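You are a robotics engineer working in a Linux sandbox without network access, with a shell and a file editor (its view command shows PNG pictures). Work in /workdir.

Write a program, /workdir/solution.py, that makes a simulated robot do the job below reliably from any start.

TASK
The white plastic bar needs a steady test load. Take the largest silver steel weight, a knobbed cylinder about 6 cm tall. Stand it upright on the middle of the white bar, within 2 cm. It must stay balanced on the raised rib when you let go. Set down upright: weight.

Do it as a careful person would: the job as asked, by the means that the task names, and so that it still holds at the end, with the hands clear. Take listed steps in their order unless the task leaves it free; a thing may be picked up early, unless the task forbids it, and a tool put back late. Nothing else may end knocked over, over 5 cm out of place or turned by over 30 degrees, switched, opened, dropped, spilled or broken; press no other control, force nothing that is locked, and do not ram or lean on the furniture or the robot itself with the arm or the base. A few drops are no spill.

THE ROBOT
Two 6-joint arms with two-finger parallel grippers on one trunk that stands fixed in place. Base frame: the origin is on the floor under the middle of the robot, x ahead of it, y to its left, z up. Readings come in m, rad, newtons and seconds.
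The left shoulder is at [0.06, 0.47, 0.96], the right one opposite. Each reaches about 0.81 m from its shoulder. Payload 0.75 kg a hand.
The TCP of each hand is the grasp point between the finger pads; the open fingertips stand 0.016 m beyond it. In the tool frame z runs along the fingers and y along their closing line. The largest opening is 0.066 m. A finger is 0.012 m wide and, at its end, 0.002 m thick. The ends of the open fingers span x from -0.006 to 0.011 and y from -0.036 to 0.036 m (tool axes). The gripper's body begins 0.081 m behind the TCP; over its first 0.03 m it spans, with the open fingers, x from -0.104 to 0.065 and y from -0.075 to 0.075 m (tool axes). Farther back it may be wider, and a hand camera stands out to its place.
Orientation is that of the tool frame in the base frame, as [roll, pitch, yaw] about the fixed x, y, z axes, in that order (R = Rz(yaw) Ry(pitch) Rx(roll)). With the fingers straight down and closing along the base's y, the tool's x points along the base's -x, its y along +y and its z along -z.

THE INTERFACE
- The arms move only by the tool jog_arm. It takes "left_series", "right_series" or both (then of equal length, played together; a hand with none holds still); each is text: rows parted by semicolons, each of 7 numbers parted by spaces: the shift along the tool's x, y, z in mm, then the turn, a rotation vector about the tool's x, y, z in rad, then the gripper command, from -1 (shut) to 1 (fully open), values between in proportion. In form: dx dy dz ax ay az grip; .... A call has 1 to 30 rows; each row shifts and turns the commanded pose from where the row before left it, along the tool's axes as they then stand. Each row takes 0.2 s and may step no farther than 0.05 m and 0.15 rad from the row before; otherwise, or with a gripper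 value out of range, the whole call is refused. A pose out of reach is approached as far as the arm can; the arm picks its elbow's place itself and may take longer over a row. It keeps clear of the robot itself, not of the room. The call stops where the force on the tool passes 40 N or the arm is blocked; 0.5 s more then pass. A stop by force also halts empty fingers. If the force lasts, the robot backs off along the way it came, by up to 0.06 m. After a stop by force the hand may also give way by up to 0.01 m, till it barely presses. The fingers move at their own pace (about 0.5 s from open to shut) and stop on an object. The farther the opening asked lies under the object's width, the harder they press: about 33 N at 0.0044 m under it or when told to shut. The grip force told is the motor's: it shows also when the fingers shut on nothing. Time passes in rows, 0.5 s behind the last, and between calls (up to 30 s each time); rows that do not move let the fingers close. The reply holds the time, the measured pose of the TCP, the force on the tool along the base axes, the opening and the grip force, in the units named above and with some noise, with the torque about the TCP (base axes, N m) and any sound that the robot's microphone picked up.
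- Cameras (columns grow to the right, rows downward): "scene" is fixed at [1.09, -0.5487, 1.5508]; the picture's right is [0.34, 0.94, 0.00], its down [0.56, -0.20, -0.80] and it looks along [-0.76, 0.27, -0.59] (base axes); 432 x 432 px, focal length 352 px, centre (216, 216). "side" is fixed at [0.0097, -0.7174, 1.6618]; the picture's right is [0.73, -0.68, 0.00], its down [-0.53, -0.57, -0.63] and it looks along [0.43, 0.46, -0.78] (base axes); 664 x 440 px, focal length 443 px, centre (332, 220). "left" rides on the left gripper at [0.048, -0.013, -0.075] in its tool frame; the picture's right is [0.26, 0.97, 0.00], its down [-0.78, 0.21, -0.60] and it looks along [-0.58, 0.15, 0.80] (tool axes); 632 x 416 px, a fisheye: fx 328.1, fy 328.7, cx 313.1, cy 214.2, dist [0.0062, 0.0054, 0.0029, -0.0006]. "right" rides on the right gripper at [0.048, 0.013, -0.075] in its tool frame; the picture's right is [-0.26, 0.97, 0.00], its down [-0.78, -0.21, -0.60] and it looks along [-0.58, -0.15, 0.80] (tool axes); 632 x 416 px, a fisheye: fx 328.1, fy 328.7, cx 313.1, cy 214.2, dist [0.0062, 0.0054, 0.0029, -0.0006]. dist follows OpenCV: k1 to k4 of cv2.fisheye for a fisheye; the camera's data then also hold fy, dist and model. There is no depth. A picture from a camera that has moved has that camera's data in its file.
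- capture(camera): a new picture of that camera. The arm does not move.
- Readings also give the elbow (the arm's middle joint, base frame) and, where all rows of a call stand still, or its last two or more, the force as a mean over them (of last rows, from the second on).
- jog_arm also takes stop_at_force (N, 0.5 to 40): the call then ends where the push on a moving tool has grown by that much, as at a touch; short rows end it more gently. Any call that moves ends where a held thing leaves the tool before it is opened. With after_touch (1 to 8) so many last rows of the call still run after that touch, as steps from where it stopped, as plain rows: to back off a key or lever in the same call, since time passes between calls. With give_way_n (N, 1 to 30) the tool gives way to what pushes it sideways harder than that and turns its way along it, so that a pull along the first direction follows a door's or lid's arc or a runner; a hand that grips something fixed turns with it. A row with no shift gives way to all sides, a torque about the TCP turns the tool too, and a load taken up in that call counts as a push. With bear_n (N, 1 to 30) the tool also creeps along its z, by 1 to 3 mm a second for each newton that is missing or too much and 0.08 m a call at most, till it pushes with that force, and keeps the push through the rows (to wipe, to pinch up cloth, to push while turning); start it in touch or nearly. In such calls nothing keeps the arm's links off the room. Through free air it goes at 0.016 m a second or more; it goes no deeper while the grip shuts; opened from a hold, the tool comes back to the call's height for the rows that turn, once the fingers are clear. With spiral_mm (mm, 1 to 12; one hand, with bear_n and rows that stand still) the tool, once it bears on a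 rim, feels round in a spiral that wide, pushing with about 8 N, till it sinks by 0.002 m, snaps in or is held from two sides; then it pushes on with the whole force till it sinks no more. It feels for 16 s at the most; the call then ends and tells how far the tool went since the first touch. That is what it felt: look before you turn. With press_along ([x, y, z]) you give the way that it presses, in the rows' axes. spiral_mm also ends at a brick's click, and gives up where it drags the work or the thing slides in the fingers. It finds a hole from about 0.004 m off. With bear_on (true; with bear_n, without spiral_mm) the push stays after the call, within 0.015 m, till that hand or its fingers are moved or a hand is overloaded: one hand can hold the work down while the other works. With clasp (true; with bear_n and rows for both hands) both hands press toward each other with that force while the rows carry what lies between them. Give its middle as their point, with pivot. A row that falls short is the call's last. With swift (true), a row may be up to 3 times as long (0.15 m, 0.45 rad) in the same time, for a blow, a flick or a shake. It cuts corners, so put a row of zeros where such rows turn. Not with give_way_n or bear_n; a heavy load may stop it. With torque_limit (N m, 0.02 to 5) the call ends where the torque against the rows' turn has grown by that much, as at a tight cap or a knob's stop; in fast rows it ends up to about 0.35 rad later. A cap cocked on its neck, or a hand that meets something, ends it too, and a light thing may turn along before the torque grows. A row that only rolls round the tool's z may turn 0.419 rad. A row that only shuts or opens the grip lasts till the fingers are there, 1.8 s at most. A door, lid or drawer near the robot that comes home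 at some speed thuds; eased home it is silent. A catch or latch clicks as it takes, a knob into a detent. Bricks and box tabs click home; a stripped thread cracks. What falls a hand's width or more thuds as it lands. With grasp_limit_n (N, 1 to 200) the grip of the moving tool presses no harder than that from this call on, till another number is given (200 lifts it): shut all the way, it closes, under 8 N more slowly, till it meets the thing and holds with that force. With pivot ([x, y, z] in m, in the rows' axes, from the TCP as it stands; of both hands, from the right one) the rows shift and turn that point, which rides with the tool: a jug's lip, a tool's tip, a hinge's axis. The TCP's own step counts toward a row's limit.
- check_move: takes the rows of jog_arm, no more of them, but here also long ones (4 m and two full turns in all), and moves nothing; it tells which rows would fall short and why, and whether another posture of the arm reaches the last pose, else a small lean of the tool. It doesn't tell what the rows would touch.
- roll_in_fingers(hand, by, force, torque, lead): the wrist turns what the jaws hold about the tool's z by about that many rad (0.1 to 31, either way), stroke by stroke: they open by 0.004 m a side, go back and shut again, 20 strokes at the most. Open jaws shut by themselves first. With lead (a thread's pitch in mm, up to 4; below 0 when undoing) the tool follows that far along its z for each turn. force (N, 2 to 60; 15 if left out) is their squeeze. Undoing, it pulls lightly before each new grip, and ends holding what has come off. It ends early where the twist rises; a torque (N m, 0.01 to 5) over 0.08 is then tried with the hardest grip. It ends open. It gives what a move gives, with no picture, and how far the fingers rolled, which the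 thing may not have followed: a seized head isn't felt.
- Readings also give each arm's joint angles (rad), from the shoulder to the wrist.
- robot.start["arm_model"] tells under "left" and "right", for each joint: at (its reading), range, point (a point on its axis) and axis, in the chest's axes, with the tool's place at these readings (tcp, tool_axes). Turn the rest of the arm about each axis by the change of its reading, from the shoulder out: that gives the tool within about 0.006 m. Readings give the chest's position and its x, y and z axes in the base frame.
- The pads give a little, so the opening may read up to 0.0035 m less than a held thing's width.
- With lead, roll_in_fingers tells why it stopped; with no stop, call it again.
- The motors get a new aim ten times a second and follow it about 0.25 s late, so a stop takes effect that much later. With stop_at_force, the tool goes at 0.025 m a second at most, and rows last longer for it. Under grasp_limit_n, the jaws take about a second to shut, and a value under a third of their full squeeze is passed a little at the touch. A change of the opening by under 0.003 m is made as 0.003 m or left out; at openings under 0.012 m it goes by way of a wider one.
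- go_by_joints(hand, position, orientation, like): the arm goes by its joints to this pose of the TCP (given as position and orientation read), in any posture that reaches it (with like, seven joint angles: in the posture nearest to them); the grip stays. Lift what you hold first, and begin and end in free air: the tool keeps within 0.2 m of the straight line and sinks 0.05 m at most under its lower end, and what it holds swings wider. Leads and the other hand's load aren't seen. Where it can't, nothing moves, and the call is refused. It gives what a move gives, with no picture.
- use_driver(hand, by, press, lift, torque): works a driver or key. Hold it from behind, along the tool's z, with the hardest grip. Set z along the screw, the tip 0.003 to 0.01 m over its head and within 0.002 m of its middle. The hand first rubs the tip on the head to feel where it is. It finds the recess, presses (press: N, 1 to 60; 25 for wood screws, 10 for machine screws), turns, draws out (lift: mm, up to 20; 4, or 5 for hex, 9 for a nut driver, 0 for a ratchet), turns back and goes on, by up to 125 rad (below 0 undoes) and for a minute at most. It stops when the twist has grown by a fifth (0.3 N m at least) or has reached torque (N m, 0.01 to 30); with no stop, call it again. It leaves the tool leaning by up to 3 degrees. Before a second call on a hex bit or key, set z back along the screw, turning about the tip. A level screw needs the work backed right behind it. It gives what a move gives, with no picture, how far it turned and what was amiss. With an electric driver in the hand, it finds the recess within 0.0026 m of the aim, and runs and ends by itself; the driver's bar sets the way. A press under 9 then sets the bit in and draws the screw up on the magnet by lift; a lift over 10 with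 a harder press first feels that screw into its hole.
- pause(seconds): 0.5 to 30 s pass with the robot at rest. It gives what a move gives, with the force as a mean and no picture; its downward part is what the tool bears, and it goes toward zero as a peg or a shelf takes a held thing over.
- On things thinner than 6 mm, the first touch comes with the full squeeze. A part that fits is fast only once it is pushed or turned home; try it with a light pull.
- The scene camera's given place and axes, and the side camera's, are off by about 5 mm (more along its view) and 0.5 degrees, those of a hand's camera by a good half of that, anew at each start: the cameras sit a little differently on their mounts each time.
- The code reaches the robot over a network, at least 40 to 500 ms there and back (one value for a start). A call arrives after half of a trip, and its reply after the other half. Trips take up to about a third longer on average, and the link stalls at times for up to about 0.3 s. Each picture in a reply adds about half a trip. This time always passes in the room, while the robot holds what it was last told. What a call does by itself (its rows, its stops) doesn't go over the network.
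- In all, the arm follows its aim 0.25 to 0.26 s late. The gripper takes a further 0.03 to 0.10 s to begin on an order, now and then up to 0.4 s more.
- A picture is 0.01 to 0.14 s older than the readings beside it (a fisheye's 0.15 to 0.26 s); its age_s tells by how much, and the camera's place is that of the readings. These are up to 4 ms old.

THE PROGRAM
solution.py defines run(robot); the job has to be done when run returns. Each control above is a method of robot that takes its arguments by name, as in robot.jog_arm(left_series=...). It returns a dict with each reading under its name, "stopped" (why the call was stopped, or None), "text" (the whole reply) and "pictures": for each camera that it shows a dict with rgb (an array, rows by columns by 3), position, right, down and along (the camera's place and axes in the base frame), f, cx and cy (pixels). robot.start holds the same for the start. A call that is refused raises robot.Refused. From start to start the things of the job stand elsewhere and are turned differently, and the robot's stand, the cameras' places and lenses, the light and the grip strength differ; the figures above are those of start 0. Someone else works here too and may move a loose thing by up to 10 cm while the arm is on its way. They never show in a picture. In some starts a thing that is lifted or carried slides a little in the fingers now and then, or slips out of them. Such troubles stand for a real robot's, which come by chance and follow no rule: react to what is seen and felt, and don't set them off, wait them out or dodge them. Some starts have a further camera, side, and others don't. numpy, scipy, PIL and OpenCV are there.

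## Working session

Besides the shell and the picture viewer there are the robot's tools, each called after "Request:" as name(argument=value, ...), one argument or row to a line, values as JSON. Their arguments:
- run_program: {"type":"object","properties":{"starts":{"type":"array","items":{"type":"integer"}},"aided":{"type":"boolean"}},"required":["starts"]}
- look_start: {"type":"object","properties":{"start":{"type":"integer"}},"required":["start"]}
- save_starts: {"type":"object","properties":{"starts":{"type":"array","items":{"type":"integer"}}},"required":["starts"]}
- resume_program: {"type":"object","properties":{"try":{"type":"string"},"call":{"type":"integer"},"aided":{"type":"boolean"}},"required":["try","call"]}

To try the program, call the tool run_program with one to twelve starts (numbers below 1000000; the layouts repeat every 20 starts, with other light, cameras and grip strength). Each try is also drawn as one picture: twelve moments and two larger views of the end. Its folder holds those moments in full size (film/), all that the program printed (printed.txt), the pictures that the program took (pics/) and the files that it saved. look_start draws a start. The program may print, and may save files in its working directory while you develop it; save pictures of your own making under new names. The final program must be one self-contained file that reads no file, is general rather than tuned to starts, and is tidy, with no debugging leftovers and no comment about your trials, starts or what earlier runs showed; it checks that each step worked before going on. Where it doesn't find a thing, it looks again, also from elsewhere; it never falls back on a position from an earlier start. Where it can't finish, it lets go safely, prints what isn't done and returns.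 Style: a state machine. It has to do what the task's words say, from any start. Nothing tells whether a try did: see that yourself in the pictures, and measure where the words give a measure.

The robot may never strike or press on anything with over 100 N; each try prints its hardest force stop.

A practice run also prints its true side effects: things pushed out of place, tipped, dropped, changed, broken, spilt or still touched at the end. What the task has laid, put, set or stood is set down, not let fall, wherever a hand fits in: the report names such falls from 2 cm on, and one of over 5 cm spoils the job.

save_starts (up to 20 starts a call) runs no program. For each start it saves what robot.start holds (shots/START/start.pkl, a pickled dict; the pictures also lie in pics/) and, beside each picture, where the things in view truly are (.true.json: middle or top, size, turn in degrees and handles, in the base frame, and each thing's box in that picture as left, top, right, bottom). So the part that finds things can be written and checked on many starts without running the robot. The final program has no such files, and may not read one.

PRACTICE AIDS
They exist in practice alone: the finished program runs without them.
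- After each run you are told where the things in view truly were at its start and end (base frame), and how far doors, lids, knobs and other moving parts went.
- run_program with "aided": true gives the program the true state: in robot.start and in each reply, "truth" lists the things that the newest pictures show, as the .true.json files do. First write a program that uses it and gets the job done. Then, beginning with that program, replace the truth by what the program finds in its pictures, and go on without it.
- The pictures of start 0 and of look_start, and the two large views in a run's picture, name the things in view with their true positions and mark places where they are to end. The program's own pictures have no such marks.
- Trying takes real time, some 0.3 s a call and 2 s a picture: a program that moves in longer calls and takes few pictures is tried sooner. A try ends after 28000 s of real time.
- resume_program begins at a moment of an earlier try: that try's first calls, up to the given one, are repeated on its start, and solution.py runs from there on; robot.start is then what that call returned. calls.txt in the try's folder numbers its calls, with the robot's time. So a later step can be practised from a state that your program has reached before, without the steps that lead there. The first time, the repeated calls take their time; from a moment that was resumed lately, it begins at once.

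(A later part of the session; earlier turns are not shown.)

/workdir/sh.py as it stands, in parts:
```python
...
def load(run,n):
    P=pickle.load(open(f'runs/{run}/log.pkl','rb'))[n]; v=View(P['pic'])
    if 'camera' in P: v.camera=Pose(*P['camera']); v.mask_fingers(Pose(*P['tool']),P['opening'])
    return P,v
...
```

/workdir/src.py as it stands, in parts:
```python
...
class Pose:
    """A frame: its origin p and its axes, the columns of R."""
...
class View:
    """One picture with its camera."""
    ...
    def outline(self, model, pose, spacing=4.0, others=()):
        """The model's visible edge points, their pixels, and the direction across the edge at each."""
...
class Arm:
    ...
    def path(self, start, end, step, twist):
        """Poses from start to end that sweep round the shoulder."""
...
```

Request:
run_program(
  starts=[8,10,11,12,13,16],
  aided=true,
)

```text
start 8: the program ran to its end; ended at 397 s after 220 calls; force stops 0; side effects: none; picture: runs/031_start8/film.png
truly, at the start (base frame, m): 500 g test weight middle [0.48, -0.07, 0.831], turned -90.0 degrees; white bar middle [0.5, 0.13, 0.818], turned -90.0 degrees; plus jog button middle [0.592, 0.323, 0.856], slid to -0.0 (shut 0.0, open 0.004); minus jog button middle [0.592, 0.363, 0.856], slid to -0.0 (shut 0.0, open 0.004); stop knob middle [0.643, 0.299, 0.879], slid to 0.0 (shut 0.0, open 0.008); meter switch middle [0.613, -0.217, 0.857], turned to 60.0 degrees (shut 0.0, open 60.0); log button middle [0.587, -0.285, 0.852], slid to -0.0 (shut 0.0, open 0.004); sweep button middle [0.592, 0.407, 0.856], slid to -0.0 (shut 0.0, open 0.004); tare button middle [0.625, -0.263, 0.852], slid to -0.0 (shut 0.0, open 0.004)
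truly, at the end (base frame, m): 500 g test weight middle [0.534, 0.139, 0.868], turned -20.0 degrees; white bar middle [0.535, 0.138, 0.818], turned -69.0 degrees; sweep button middle [0.592, 0.407, 0.856], slid to -0.0 (shut 0.0, open 0.004); minus jog button middle [0.592, 0.363, 0.856], slid to -0.0 (shut 0.0, open 0.004); 50 g test weight middle [0.59, -0.491, 0.822], turned -90.0 degrees; 100 g test weight middle [0.59, -0.525, 0.826], turned -90.0 degrees; 20 g test weight middle [0.59, -0.463, 0.819], turned -90.0 degrees; plus jog button middle [0.592, 0.323, 0.856], slid to -0.0 (shut 0.0, open 0.004); speed dial middle [0.639, 0.423, 0.861], turned to 40.0 degrees (shut -40.0, open 40.0); 200 g test weight middle [0.59, -0.565, 0.831], turned -90.0 degrees; unit dial middle [0.613, -0.353, 0.857], turned to -40.0 degrees (shut -40.0, open 40.0); weight block middle [0.59, -0.519, 0.808], turned -90.0 degrees; log button middle [0.587, -0.285, 0.852], slid to -0.0 (shut 0.0, open 0.004); stop knob middle [0.643, 0.299, 0.879], slid to 0.0 (shut 0.0, open 0.008); clear button middle [0.625, -0.307, 0.852], slid to -0.0 (shut 0.0, open 0.004); angle dial middle [0.681, 0.357, 0.861], turned to 120.0 degrees (shut -120.0, open 120.0)
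truly, parts that move: plus jog button slides from 0 (shut) to 4 (open) mm: -0 at the start, -0 to -0 on the way, -0 at the end; minus jog button slides from 0 (shut) to 4 (open) mm: -0 at the start, -0 to -0 on the way, -0 at the end; stop knob slides from 0 (shut) to 8 (open) mm: 0 at the start, 0 to 0 on the way, 0 at the end; meter switch turns from 0 (shut) to 60 (open) degrees: 60 at the start, 60 to 60 on the way, 60 at the end; log button slides from 0 (shut) to 4 (open) mm: -0 at the start, -0 to -0 on the way, -0 at the end; sweep button slides from 0 (shut) to 4 (open) mm: -0 at the start, -0 to -0 on the way, -0 at the end; tare button slides from 0 (shut) to 4 (open) mm: -0 at the start, -0 to -0 on the way, -0 at the end; speed dial turns from -40 (shut) to 40 (open) degrees: 40 at the start, 40 to 40 on the way, 40 at the end
drop at 0.05
Hindered while trying to carry the weight: dropped on purpose
Hindered while trying to take the weight away from the bar: stopped in row 6 (left hand): the held thing left the tool; the commanded pose is now the measured one
The weight stands on the middle of the rib.
survey plan(r50/-12 relay) approach recover survey plan(r50/-12 relay) approach grasp carry set_aside plan(l50/-12) approach grasp carry recover survey plan(l lean50) approach grasp turn_up set_aside plan(l40/-12) approach grasp carry recover put_back recover survey plan(l40/-12) approach grasp carry align lower release check

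start 10: the program ran to its end; ended at 1015 s after 432 calls; force stops 0; side effects: weight tipped; white bar was pushed out of place; weight was dropped, not set down; picture: runs/031_start10/film.png
truly, at the start (base frame, m): 500 g test weight middle [0.43, -0.12, 0.831], turned -90.0 degrees; white bar middle [0.45, 0.08, 0.818], turned -90.0 degrees; plus jog button middle [0.542, 0.273, 0.856], slid to -0.0 (shut 0.0, open 0.004); minus jog button middle [0.542, 0.313, 0.856], slid to -0.0 (shut 0.0, open 0.004); stop knob middle [0.593, 0.249, 0.879], slid to 0.0 (shut 0.0, open 0.008); sweep button middle [0.542, 0.357, 0.856], slid to -0.0 (shut 0.0, open 0.004); angle dial middle [0.631, 0.307, 0.861], turned to 120.0 degrees (shut -120.0, open 120.0); speed dial middle [0.589, 0.373, 0.861], turned to 40.0 degrees (shut -40.0, open 40.0); meter switch middle [0.563, -0.267, 0.857], turned to 60.0 degrees (shut 0.0, open 60.0); turntable middle [0.704, 0.0, 0.909], turned to 90.0 degrees (shut 0.0, open 90.0); log button middle [0.537, -0.335, 0.852], slid to -0.0 (shut 0.0, open 0.004); force plate middle [0.722, 0.0, 0.937], slid to -0.0 (shut 0.0, open 0.0); tare button middle [0.575, -0.313, 0.852], slid to -0.0 (shut 0.0, open 0.004)
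truly, at the end (base frame, m): 500 g test weight middle [0.457, 0.037, 0.819], turned -107.0 degrees; white bar middle [0.391, 0.079, 0.818], turned -113.0 degrees; go button middle [0.542, 0.437, 0.856], slid to -0.0 (shut 0.0, open 0.004); home button middle [0.542, 0.397, 0.856], slid to -0.0 (shut 0.0, open 0.004); sweep button middle [0.542, 0.357, 0.856], slid to -0.0 (shut 0.0, open 0.004); unit dial middle [0.563, -0.403, 0.857], turned to -40.0 degrees (shut -40.0, open 40.0); drive switch middle [0.589, 0.433, 0.861], turned to 60.0 degrees (shut 0.0, open 60.0); log button middle [0.537, -0.335, 0.852], slid to -0.0 (shut 0.0, open 0.004); 20 g test weight middle [0.54, -0.513, 0.819], turned -90.0 degrees; 50 g test weight middle [0.54, -0.541, 0.822], turned -90.0 degrees; minus jog button middle [0.542, 0.313, 0.856], slid to -0.0 (shut 0.0, open 0.004); speed dial middle [0.589, 0.373, 0.861], turned to 40.0 degrees (shut -40.0, open 40.0); 100 g test weight middle [0.54, -0.575, 0.826], turned -90.0 degrees; clear button middle [0.575, -0.357, 0.852], slid to -0.0 (shut 0.0, open 0.004); 200 g test weight middle [0.54, -0.615, 0.831], turned -90.0 degrees; weight block middle [0.54, -0.569, 0.808], turned -90.0 degrees
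truly, parts that move: plus jog button slides from 0 (shut) to 4 (open) mm: -0 at the start, -0 to -0 on the way, -0 at the end; minus jog button slides from 0 (shut) to 4 (open) mm: -0 at the start, -0 to -0 on the way, -0 at the end; stop knob slides from 0 (shut) to 8 (open) mm: 0 at the start, 0 to 0 on the way, 0 at the end; sweep button slides from 0 (shut) to 4 (open) mm: -0 at the start, -0 to -0 on the way, -0 at the end; angle dial turns from -120 (shut) to 120 (open) degrees: 120 at the start, 120 to 120 on the way, 120 at the end; speed dial turns from -40 (shut) to 40 (open) degrees: 40 at the start, 40 to 40 on the way, 40 at the end; meter switch turns from 0 (shut) to 60 (open) degrees: 60 at the start, 60 to 60 on the way, 60 at the end; turntable turns from 0 (shut) to 90 (open) degrees: 90 at the start, 90 to 90 on the way, 90 at the end
drop at 0.01
Hindered while trying to carry the weight: dropped on purpose
Hindered while trying to bring the fingers round the weight: the hand rests on something
Tried too often to choose an arm.
Not done: the weight is not on the rib.
survey plan(r35/0 relay) approach grasp carry set_aside plan(l40/0) approach grasp carry recover survey plan(l lean-50) approach recover survey plan(l lean-50) approach recover survey plan(l lean-50) approach recover survey plan(l lean-50) approach recover survey plan(l lean-50) approach recover survey plan(l lean-50) approach recover survey plan(l lean-50) approach recover survey plan(l lean-50) approach recover survey plan(l lean-50) approach recover survey plan(l lean-50) approach recover survey plan(l lean-50) approach recover survey plan(l lean-50) approach recover survey plan(l lean-50) approach recover survey plan(l lean-50) approach recover survey

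start 11: the program ran to its end; ended at 544 s after 316 calls; force stops 0; side effects: white bar was pushed out of place; picture: runs/031_start11/film.png
truly, at the start (base frame, m): 500 g test weight middle [0.53, -0.07, 0.831], turned -90.0 degrees; white bar middle [0.55, 0.13, 0.818], turned -90.0 degrees; 200 g test weight middle [0.64, -0.565, 0.831], turned -90.0 degrees; 100 g test weight middle [0.64, -0.525, 0.826], turned -90.0 degrees; plus jog button middle [0.642, 0.323, 0.856], slid to -0.0 (shut 0.0, open 0.004); weight block middle [0.64, -0.519, 0.808], turned -90.0 degrees; 50 g test weight middle [0.64, -0.491, 0.822], turned -90.0 degrees
truly, at the end (base frame, m): 500 g test weight middle [0.645, 0.148, 0.868], turned -113.0 degrees; white bar middle [0.646, 0.149, 0.818], turned -18.0 degrees; plus jog button middle [0.642, 0.323, 0.856], slid to -0.0 (shut 0.0, open 0.004); 50 g test weight middle [0.64, -0.491, 0.822], turned -90.0 degrees; 100 g test weight middle [0.64, -0.525, 0.826], turned -90.0 degrees; 20 g test weight middle [0.64, -0.463, 0.819], turned -90.0 degrees; 200 g test weight middle [0.64, -0.565, 0.831], turned -90.0 degrees; unit dial middle [0.663, -0.353, 0.857], turned to -40.0 degrees (shut -40.0, open 40.0); weight block middle [0.64, -0.519, 0.808], turned -90.0 degrees; log button middle [0.637, -0.285, 0.852], slid to -0.0 (shut 0.0, open 0.004); stop knob middle [0.693, 0.299, 0.879], slid to 0.0 (shut 0.0, open 0.008); clear button middle [0.675, -0.307, 0.852], slid to -0.0 (shut 0.0, open 0.004)
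truly, parts that move: plus jog button slides from 0 (shut) to 4 (open) mm: -0 at the start, -0 to -0 on the way, -0 at the end; go button slides from 0 (shut) to 4 (open) mm: -0 at the start, -0 to -0 on the way, -0 at the end; home button slides from 0 (shut) to 4 (open) mm: -0 at the start, -0 to -0 on the way, -0 at the end; sweep button slides from 0 (shut) to 4 (open) mm: -0 at the start, -0 to -0 on the way, -0 at the end; minus jog button slides from 0 (shut) to 4 (open) mm: -0 at the start, -0 to -0 on the way, -0 at the end; drive switch turns from 0 (shut) to 60 (open) degrees: 60 at the start, 60 to 60 on the way, 60 at the end; speed dial turns from -40 (shut) to 40 (open) degrees: 40 at the start, 40 to 40 on the way, 40 at the end; stop knob slides from 0 (shut) to 8 (open) mm: 0 at the start, 0 to 0 on the way, 0 at the end
drop at 0.02
Hindered while trying to carry the weight: dropped on purpose
The weight stands on the middle of the rib.
survey plan(r50/-12 relay) approach grasp carry set_aside plan(l50/12) approach recover survey plan(r50/-12 relay) approach grasp carry set_aside plan(l50/-12) approach grasp carry recover survey plan(l lean40) approach recover survey plan(l lean50) approach grasp turn_up set_aside recover survey plan(l40/-12 relay) approach recover survey plan(l40/-12 relay) approach grasp carry set_aside plan(l50/-12) approach grasp carry align recover carry align lower release check

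start 12: the program ran to its end; ended at 439 s after 207 calls; force stops 0; side effects: white bar was pushed out of place; picture: runs/031_start12/film.png
truly, at the start (base frame, m): 500 g test weight middle [0.48, -0.12, 0.831], turned -90.0 degrees; white bar middle [0.5, 0.08, 0.818], turned -90.0 degrees; plus jog button middle [0.592, 0.273, 0.856], slid to -0.0 (shut 0.0, open 0.004); minus jog button middle [0.592, 0.313, 0.856], slid to -0.0 (shut 0.0, open 0.004); stop knob middle [0.643, 0.249, 0.879], slid to 0.0 (shut 0.0, open 0.008); meter switch middle [0.613, -0.267, 0.857], turned to 60.0 degrees (shut 0.0, open 60.0); log button middle [0.587, -0.335, 0.852], slid to -0.0 (shut 0.0, open 0.004); tare button middle [0.625, -0.313, 0.852], slid to -0.0 (shut 0.0, open 0.004); home button middle [0.592, 0.397, 0.856], slid to -0.0 (shut 0.0, open 0.004); clear button middle [0.625, -0.357, 0.852], slid to -0.0 (shut 0.0, open 0.004); angle dial middle [0.681, 0.307, 0.861], turned to 120.0 degrees (shut -120.0, open 120.0); unit dial middle [0.613, -0.403, 0.857], turned to -40.0 degrees (shut -40.0, open 40.0); go button middle [0.592, 0.437, 0.856], slid to -0.0 (shut 0.0, open 0.004); rubber tip middle [0.745, -0.175, 0.937], turned -90.0 degrees; turntable middle [0.754, 0.0, 0.909], turned to 90.0 degrees (shut 0.0, open 90.0)
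truly, at the end (base frame, m): 500 g test weight middle [0.557, 0.099, 0.868], turned 104.0 degrees; white bar middle [0.558, 0.099, 0.818], turned -56.0 degrees; unit dial middle [0.613, -0.403, 0.857], turned to -40.0 degrees (shut -40.0, open 40.0); log button middle [0.587, -0.335, 0.852], slid to -0.0 (shut 0.0, open 0.004); 20 g test weight middle [0.59, -0.513, 0.819], turned -90.0 degrees; 50 g test weight middle [0.59, -0.541, 0.822], turned -90.0 degrees; 100 g test weight middle [0.59, -0.575, 0.826], turned -90.0 degrees; clear button middle [0.625, -0.357, 0.852], slid to -0.0 (shut 0.0, open 0.004); 200 g test weight middle [0.59, -0.615, 0.831], turned -90.0 degrees; weight block middle [0.59, -0.569, 0.808], turned -90.0 degrees; plus jog button middle [0.592, 0.273, 0.856], slid to -0.0 (shut 0.0, open 0.004); tare button middle [0.625, -0.313, 0.852], slid to -0.0 (shut 0.0, open 0.004); meter switch middle [0.613, -0.267, 0.857], turned to 60.0 degrees (shut 0.0, open 60.0); stop knob middle [0.643, 0.249, 0.879], slid to 0.0 (shut 0.0, open 0.008); angle dial middle [0.681, 0.307, 0.861], turned to 120.0 degrees (shut -120.0, open 120.0)
truly, parts that move: plus jog button slides from 0 (shut) to 4 (open) mm: -0 at the start, -0 to -0 on the way, -0 at the end; minus jog button slides from 0 (shut) to 4 (open) mm: -0 at the start, -0 to -0 on the way, -0 at the end; stop knob slides from 0 (shut) to 8 (open) mm: 0 at the start, 0 to 0 on the way, 0 at the end; meter switch turns from 0 (shut) to 60 (open) degrees: 60 at the start, 60 to 60 on the way, 60 at the end; log button slides from 0 (shut) to 4 (open) mm: -0 at the start, -0 to -0 on the way, -0 at the end; tare button slides from 0 (shut) to 4 (open) mm: -0 at the start, -0 to -0 on the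 way, -0 at the end; home button slides from 0 (shut) to 4 (open) mm: -0 at the start, -0 to -0 on the way, -0 at the end; clear button slides from 0 (shut) to 4 (open) mm: -0 at the start, -0 to -0 on the way, -0 at the end
drop at 0.03
Hindered while trying to carry the weight: dropped on purpose
The weight stands on the middle of the rib.
survey plan(r45/-12 relay) approach recover survey plan(r50/-12 relay) approach grasp carry set_aside plan(l50/12) approach grasp carry recover survey plan(l lean50) approach recover survey plan(l lean50) approach grasp turn_up set_aside plan(l50/-12) approach grasp carry align lower release check

start 13: the program ran to its end; ended at 349 s after 194 calls; force stops 0; side effects: white bar was pushed out of place; picture: runs/031_start13/film.png
truly, at the start (base frame, m): 500 g test weight middle [0.48, -0.07, 0.831], turned -90.0 degrees; white bar middle [0.5, 0.13, 0.818], turned -90.0 degrees; plus jog button middle [0.592, 0.323, 0.856], slid to -0.0 (shut 0.0, open 0.004); minus jog button middle [0.592, 0.363, 0.856], slid to -0.0 (shut 0.0, open 0.004); stop knob middle [0.643, 0.299, 0.879], slid to 0.0 (shut 0.0, open 0.008); sweep button middle [0.592, 0.407, 0.856], slid to -0.0 (shut 0.0, open 0.004); 200 g test weight middle [0.59, -0.565, 0.831], turned -90.0 degrees; home button middle [0.592, 0.447, 0.856], slid to -0.0 (shut 0.0, open 0.004); angle dial middle [0.681, 0.357, 0.861], turned to 120.0 degrees (shut -120.0, open 120.0); 100 g test weight middle [0.59, -0.525, 0.826], turned -90.0 degrees; speed dial middle [0.639, 0.423, 0.861], turned to 40.0 degrees (shut -40.0, open 40.0); weight block middle [0.59, -0.519, 0.808], turned -90.0 degrees; go button middle [0.592, 0.487, 0.856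], slid to -0.0 (shut 0.0, open 0.004); 50 g test weight middle [0.59, -0.491, 0.822], turned -90.0 degrees; turntable middle [0.754, 0.05, 0.909], turned to 90.0 degrees (shut 0.0, open 90.0); 20 g test weight middle [0.59, -0.463, 0.819], turned -90.0 degrees
truly, at the end (base frame, m): 500 g test weight middle [0.576, 0.137, 0.868], turned -169.0 degrees; white bar middle [0.576, 0.136, 0.818], turned -74.0 degrees; go button middle [0.592, 0.487, 0.856], slid to -0.0 (shut 0.0, open 0.004); home button middle [0.592, 0.447, 0.856], slid to -0.0 (shut 0.0, open 0.004); sweep button middle [0.592, 0.407, 0.856], slid to -0.0 (shut 0.0, open 0.004); minus jog button middle [0.592, 0.363, 0.856], slid to -0.0 (shut 0.0, open 0.004); drive switch middle [0.639, 0.483, 0.861], turned to 60.0 degrees (shut 0.0, open 60.0); plus jog button middle [0.592, 0.323, 0.856], slid to -0.0 (shut 0.0, open 0.004); speed dial middle [0.639, 0.423, 0.861], turned to 40.0 degrees (shut -40.0, open 40.0); 50 g test weight middle [0.59, -0.491, 0.822], turned -90.0 degrees; 100 g test weight middle [0.59, -0.525, 0.826], turned -90.0 degrees; 20 g test weight middle [0.59, -0.463, 0.819], turned -90.0 degrees; 200 g test weight middle [0.59, -0.565, 0.831], turned -90.0 degrees; unit dial middle [0.613, -0.353, 0.857], turned to -40.0 degrees (shut -40.0, open 40.0); weight block middle [0.59, -0.519, 0.808], turned -90.0 degrees; log button middle [0.587, -0.285, 0.852], slid to -0.0 (shut 0.0, open 0.004)
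truly, parts that move: plus jog button slides from 0 (shut) to 4 (open) mm: -0 at the start, -0 to -0 on the way, -0 at the end; minus jog button slides from 0 (shut) to 4 (open) mm: -0 at the start, -0 to -0 on the way, -0 at the end; stop knob slides from 0 (shut) to 8 (open) mm: 0 at the start, 0 to 0 on the way, 0 at the end; sweep button slides from 0 (shut) to 4 (open) mm: -0 at the start, -0 to -0 on the way, -0 at the end; home button slides from 0 (shut) to 4 (open) mm: -0 at the start, -0 to -0 on the way, -0 at the end; angle dial turns from -120 (shut) to 120 (open) degrees: 120 at the start, 120 to 120 on the way, 120 at the end; speed dial turns from -40 (shut) to 40 (open) degrees: 40 at the start, 40 to 40 on the way, 40 at the end; go button slides from 0 (shut) to 4 (open) mm: -0 at the start, -0 to -0 on the way, -0 at the end
drop at 0.02
Hindered while trying to carry the weight: dropped on purpose
The weight stands on the middle of the rib.
survey plan(r50/-12 relay) approach grasp carry recover carry set_aside plan(l50/-12) approach grasp carry recover survey plan(l lean-20) approach recover survey plan(l lean40) approach grasp turn_up set_aside plan(l45/-12) approach grasp carry align lower release check

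start 16: the program ran to its end; ended at 219 s after 131 calls; force stops 0; side effects: none; picture: runs/031_start16/film.png
truly, at the start (base frame, m): 500 g test weight middle [0.43, -0.07, 0.831], turned -90.0 degrees; white bar middle [0.45, 0.13, 0.818], turned -90.0 degrees; meter switch middle [0.563, -0.217, 0.857], turned to 60.0 degrees (shut 0.0, open 60.0); log button middle [0.537, -0.285, 0.852], slid to -0.0 (shut 0.0, open 0.004); plus jog button middle [0.542, 0.323, 0.856], slid to -0.0 (shut 0.0, open 0.004); tare button middle [0.575, -0.263, 0.852], slid to -0.0 (shut 0.0, open 0.004); stop knob middle [0.593, 0.299, 0.879], slid to 0.0 (shut 0.0, open 0.008); minus jog button middle [0.542, 0.363, 0.856], slid to -0.0 (shut 0.0, open 0.004); clear button middle [0.575, -0.307, 0.852], slid to -0.0 (shut 0.0, open 0.004); rubber tip middle [0.695, -0.125, 0.937], turned -90.0 degrees
truly, at the end (base frame, m): 500 g test weight middle [0.449, 0.131, 0.868], turned -70.0 degrees; white bar middle [0.45, 0.13, 0.818], turned -90.0 degrees; go button middle [0.542, 0.487, 0.856], slid to -0.0 (shut 0.0, open 0.004); home button middle [0.542, 0.447, 0.856], slid to -0.0 (shut 0.0, open 0.004); sweep button middle [0.542, 0.407, 0.856], slid to -0.0 (shut 0.0, open 0.004); minus jog button middle [0.542, 0.363, 0.856], slid to -0.0 (shut 0.0, open 0.004); drive switch middle [0.589, 0.483, 0.861], turned to 60.0 degrees (shut 0.0, open 60.0); speed dial middle [0.589, 0.423, 0.861], turned to 40.0 degrees (shut -40.0, open 40.0); plus jog button middle [0.542, 0.323, 0.856], slid to -0.0 (shut 0.0, open 0.004); 50 g test weight middle [0.54, -0.491, 0.822], turned -90.0 degrees; 100 g test weight middle [0.54, -0.525, 0.826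], turned -90.0 degrees; 20 g test weight middle [0.54, -0.463, 0.819], turned -90.0 degrees; 200 g test weight middle [0.54, -0.565, 0.831], turned -90.0 degrees; unit dial middle [0.563, -0.353, 0.857], turned to -40.0 degrees (shut -40.0, open 40.0); weight block middle [0.54, -0.519, 0.808], turned -90.0 degrees; stop knob middle [0.593, 0.299, 0.879], slid to 0.0 (shut 0.0, open 0.008)
truly, parts that move: meter switch turns from 0 (shut) to 60 (open) degrees: 60 at the start, 60 to 60 on the way, 60 at the end; log button slides from 0 (shut) to 4 (open) mm: -0 at the start, -0 to -0 on the way, -0 at the end; plus jog button slides from 0 (shut) to 4 (open) mm: -0 at the start, -0 to -0 on the way, -0 at the end; tare button slides from 0 (shut) to 4 (open) mm: -0 at the start, -0 to -0 on the way, -0 at the end; stop knob slides from 0 (shut) to 8 (open) mm: 0 at the start, 0 to 0 on the way, 0 at the end; minus jog button slides from 0 (shut) to 4 (open) mm: -0 at the start, -0 to -0 on the way, -0 at the end; clear button slides from 0 (shut) to 4 (open) mm: -0 at the start, -0 to -0 on the way, -0 at the end; go button slides from 0 (shut) to 4 (open) mm: -0 at the start, -0 to -0 on the way, -0 at the end
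drop at 0.03
Hindered while trying to carry the weight: dropped on purpose
The weight stands on the middle of the rib.
survey plan(r35/0 relay) approach grasp carry set_aside plan(l50/-12) approach grasp carry recover survey plan(l35/0) approach grasp carry align lower release check
```

```bash
cd /workdir && python3 lg.py 031_start10 | awk '/DROP/{f=1} f' | grep -v 'seek Weight\|seek Up\|^[0-9]*  | p\|^[0-9]*   s' | cut -c1-190 | sed -n 9,60p; python3 - <<'E'
import pickle,numpy as np,cv2,sys
sys.path.insert(0,'.')
from src import *
P=pickle.load(open('runs/031_start10/log.pkl','rb'))
ids=[i for i,p in enumerate(P) if p['cam']=='left' and p['calls'] and p['calls'][0][0]=='Weight' and abs(p['calls'][0][1][1][2,2])<.5 and p['truth']]
print(ids[:12])
T=[]
for i in ids[:6]:
    p=P[i]; v=View(p['pic']); v.camera=Pose(*p['camera'])
    im=np.clip(p['pic']['rgb']*1.3,0,255).astype(np.uint8)
    c=max(p['calls'],key=lambda c:c[5])
    for ps,col in ((c[1],(255,0,0)),(c[4],(0,255,0))):
        _,px,_=v.outline(Weight,Pose(*ps))
        for x,y in px: cv2.circle(im,(int(x),int(y)),1,col,-1)
    T.append(im)
cv2.imwrite('v/q6.png',np.vstack([np.hstack(T[:2]),np.hstack(T[2:4])])[...,::-1])
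E
```

```text
68 l [0.218,0.219,1.076] miss[-4,1,-4] lead[3,-1,0] rot[0,-0,0] F[2,-0,-7]
69 STATE recover -> State.SURVEY
90 STATE survey -> State.PLAN
95 STATE plan -> State.APPROACH left lean -50 roll 0.0 flip 1 yaw 60 spot [0.357 0.327 0.803]
96 grip 0.066 -> 0.066 0.0
97 l [0.36,0.076,1.01] miss[2,4,10] lead[1,-4,-14] rot[-1,0,-0] F[-5,13,-1]
98 l [0.365,0.064,0.898] miss[7,-8,5] lead[-5,4,-19] rot[-1,-1,0] F[1,-2,6] | p37c83 T[83,-46,-49]90° W.49~26 W.28~20 W.49~17 W.49~13 W.40~11
99 l [0.332,0.064,0.884] miss[-2,3,-5] lead[-3,0,-14] rot[0,1,-0] F[-3,14,2] | p38c85 T[83,-46,-49]90° W.47~1
100 l [0.394,0.041,0.877] miss[-1,0,2] lead[-2,0,-16] rot[0,-0,0] F[-8,13,2] | p39c87 T[83,-46,-49]90° W.57~4
101 l [0.417,0.034,0.851] miss[1,-1,1] lead[-3,1,-17] rot[0,0,-0] F[-8,12,5] | p40c89 T[83,-46,-49]90° W.48~2
102 l [0.427,0.032,0.832] miss[-1,-1,0] lead[-3,3,-18] rot[0,0,-0] F[-8,12,6] | p41c91 T[83,-46,-49]90° W.52~2
103 l [0.442,0.025,0.834] miss[2,-6,15] lead[-5,8,-33] rot[-2,-1,-0] F[-10,11,16] | p42c93 T[69,-41,-49]90° W.48~1
104 STATE approach -> None
105 l [0.44,0.032,0.83] miss[-2,7,-27] lead[-2,1,-5] rot[2,1,0] F[-4,9,-1]
106 l [0.44,0.033,0.851] miss[1,0,-6] lead[-3,1,1] rot[1,-0,0] F[10,-15,-8]
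107 l [0.382,0.049,0.884] miss[-0,-2,2] lead[-3,3,-2] rot[-0,-0,0] F[8,-14,-6]
108 l [0.378,0.051,0.979] miss[-4,2,-5] lead[1,0,4] rot[1,1,-0] F[0,2,-9]
109 l [0.247,0.238,1.084] miss[-3,-0,4] lead[4,1,0] rot[-1,-0,1] F[0,0,-8]
110 STATE recover -> State.SURVEY
131 STATE survey -> State.PLAN
136 STATE plan -> State.APPROACH left lean -50 roll 0.0 flip 1 yaw 60 spot [0.357 0.327 0.803]
137 grip 0.066 -> 0.066 0.0
138 l [0.364,0.077,1.009] miss[4,3,9] lead[0,-3,-14] rot[-1,-0,0] F[-6,13,-2]
139 l [0.366,0.069,0.9] miss[6,-5,7] lead[-6,3,-20] rot[-0,-1,0] F[2,-3,5] | p51c110 T[71,-44,-49]90° W.48~25 W.48~44 W.49~27 W.48~12 W.48~43
140 l [0.333,0.062,0.882] miss[-2,3,-6] lead[-3,0,-14] rot[0,1,-1] F[-4,12,3] | p52c112 T[71,-44,-49]90° W.45~4
141 l [0.4,0.039,0.875] miss[-1,-0,4] lead[-2,0,-18] rot[0,0,0] F[-8,13,3] | p53c114 T[71,-44,-49]90° W.54~3 W.54~8 W.54~4 W.54~7 W.54~8
142 l [0.416,0.034,0.849] miss[0,-2,-1] lead[-3,2,-17] rot[-0,0,-0] F[-8,11,5] | p54c116 T[71,-44,-49]90° W.49~2
143 l [0.429,0.035,0.83] miss[0,2,-0] lead[-3,0,-16] rot[0,-0,-0] F[-8,11,5] | p55c118 T[71,-44,-49]90° W.37~1
144 l [0.438,0.03,0.82] miss[-0,-1,1] lead[-3,2,-17] rot[0,0,0] F[-8,12,6] | p56c120 T[69,-43,-49]90° W.40~2
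145 l [0.443,0.029,0.822] miss[2,-4,3] lead[-5,6,-20] rot[-1,-1,-0] F[0,-4,4] | p57c122 T[66,-42,-49]90° W.42~1
146 l [0.44,0.032,0.818] miss[2,-0,-1] lead[-7,7,-20] rot[-0,0,0] F[3,-2,3] | p58c124 T[66,-42,-49]90° W.36~2
147 l [0.44,0.033,0.817] miss[3,-0,-1] lead[-10,7,-19] rot[-0,-0,0] F[10,-11,1] | p59c126 T[66,-42,-49]90° W.27~1
148 STATE approach -> State.RECOVER
149 l [0.434,0.038,0.82] miss[-6,6,-21] lead[-4,1,2] rot[2,1,-0] F[9,-13,-9]
150 l [0.434,0.038,0.842] miss[-0,-0,1] lead[-4,1,1] rot[0,0,-0] F[9,-14,-8]
151 l [0.372,0.057,0.874] miss[-1,-0,2] lead[-3,2,-2] rot[-0,-0,0] F[8,-12,-7]
152 l [0.369,0.059,0.979] miss[-4,2,-5] lead[1,-0,3] rot[0,0,0] F[0,1,-8]
153 l [0.247,0.238,1.082] miss[-4,-1,2] lead[4,0,1] rot[-0,0,1] F[-1,-0,-8]
154 STATE recover -> State.SURVEY
175 STATE survey -> State.PLAN
180 STATE plan -> State.APPROACH left lean -50 roll 0.0 flip 1 yaw 60 spot [0.357 0.327 0.803]
181 grip 0.066 -> 0.066 0.0
182 l [0.36,0.074,1.01] miss[2,2,10] lead[3,-2,-14] rot[-0,-0,-0] F[-4,9,0]
183 l [0.364,0.066,0.898] miss[6,-7,5] lead[-2,5,-20] rot[-1,-0,-0] F[-0,-2,5] | p68c143 T[66,-42,-49]90° W.45~21 W.41~38 W.44~34 W.45~17 W.45~47
184 STATE approach -> State.RECOVER
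185 l [0.362,0.072,0.9] miss[-2,6,-22] lead[-1,-1,3] rot[2,1,0] F[0,2,-8]
186 l [0.363,0.069,0.928] miss[1,-3,5] lead[-2,2,-2] rot[-1,-1,-0] F[6,-14,-4]
187 l [0.305,0.092,0.96] miss[-1,-1,2] lead[-1,3,-4] rot[-0,-0,0] F[6,-13,-4]
188 l [0.304,0.095,0.978] miss[-1,3,-6] lead[0,0,1] rot[0,0,0] F[1,1,-9]
189 l [0.253,0.246,1.084] miss[-5,1,4] lead[5,-1,-3] rot[-1,0,1] F[-4,3,-9]
190 STATE recover -> State.SURVEY
211 STATE survey -> State.PLAN
[37, 38, 39, 40, 41, 42, 51, 52, 53, 54, 55, 56]
```

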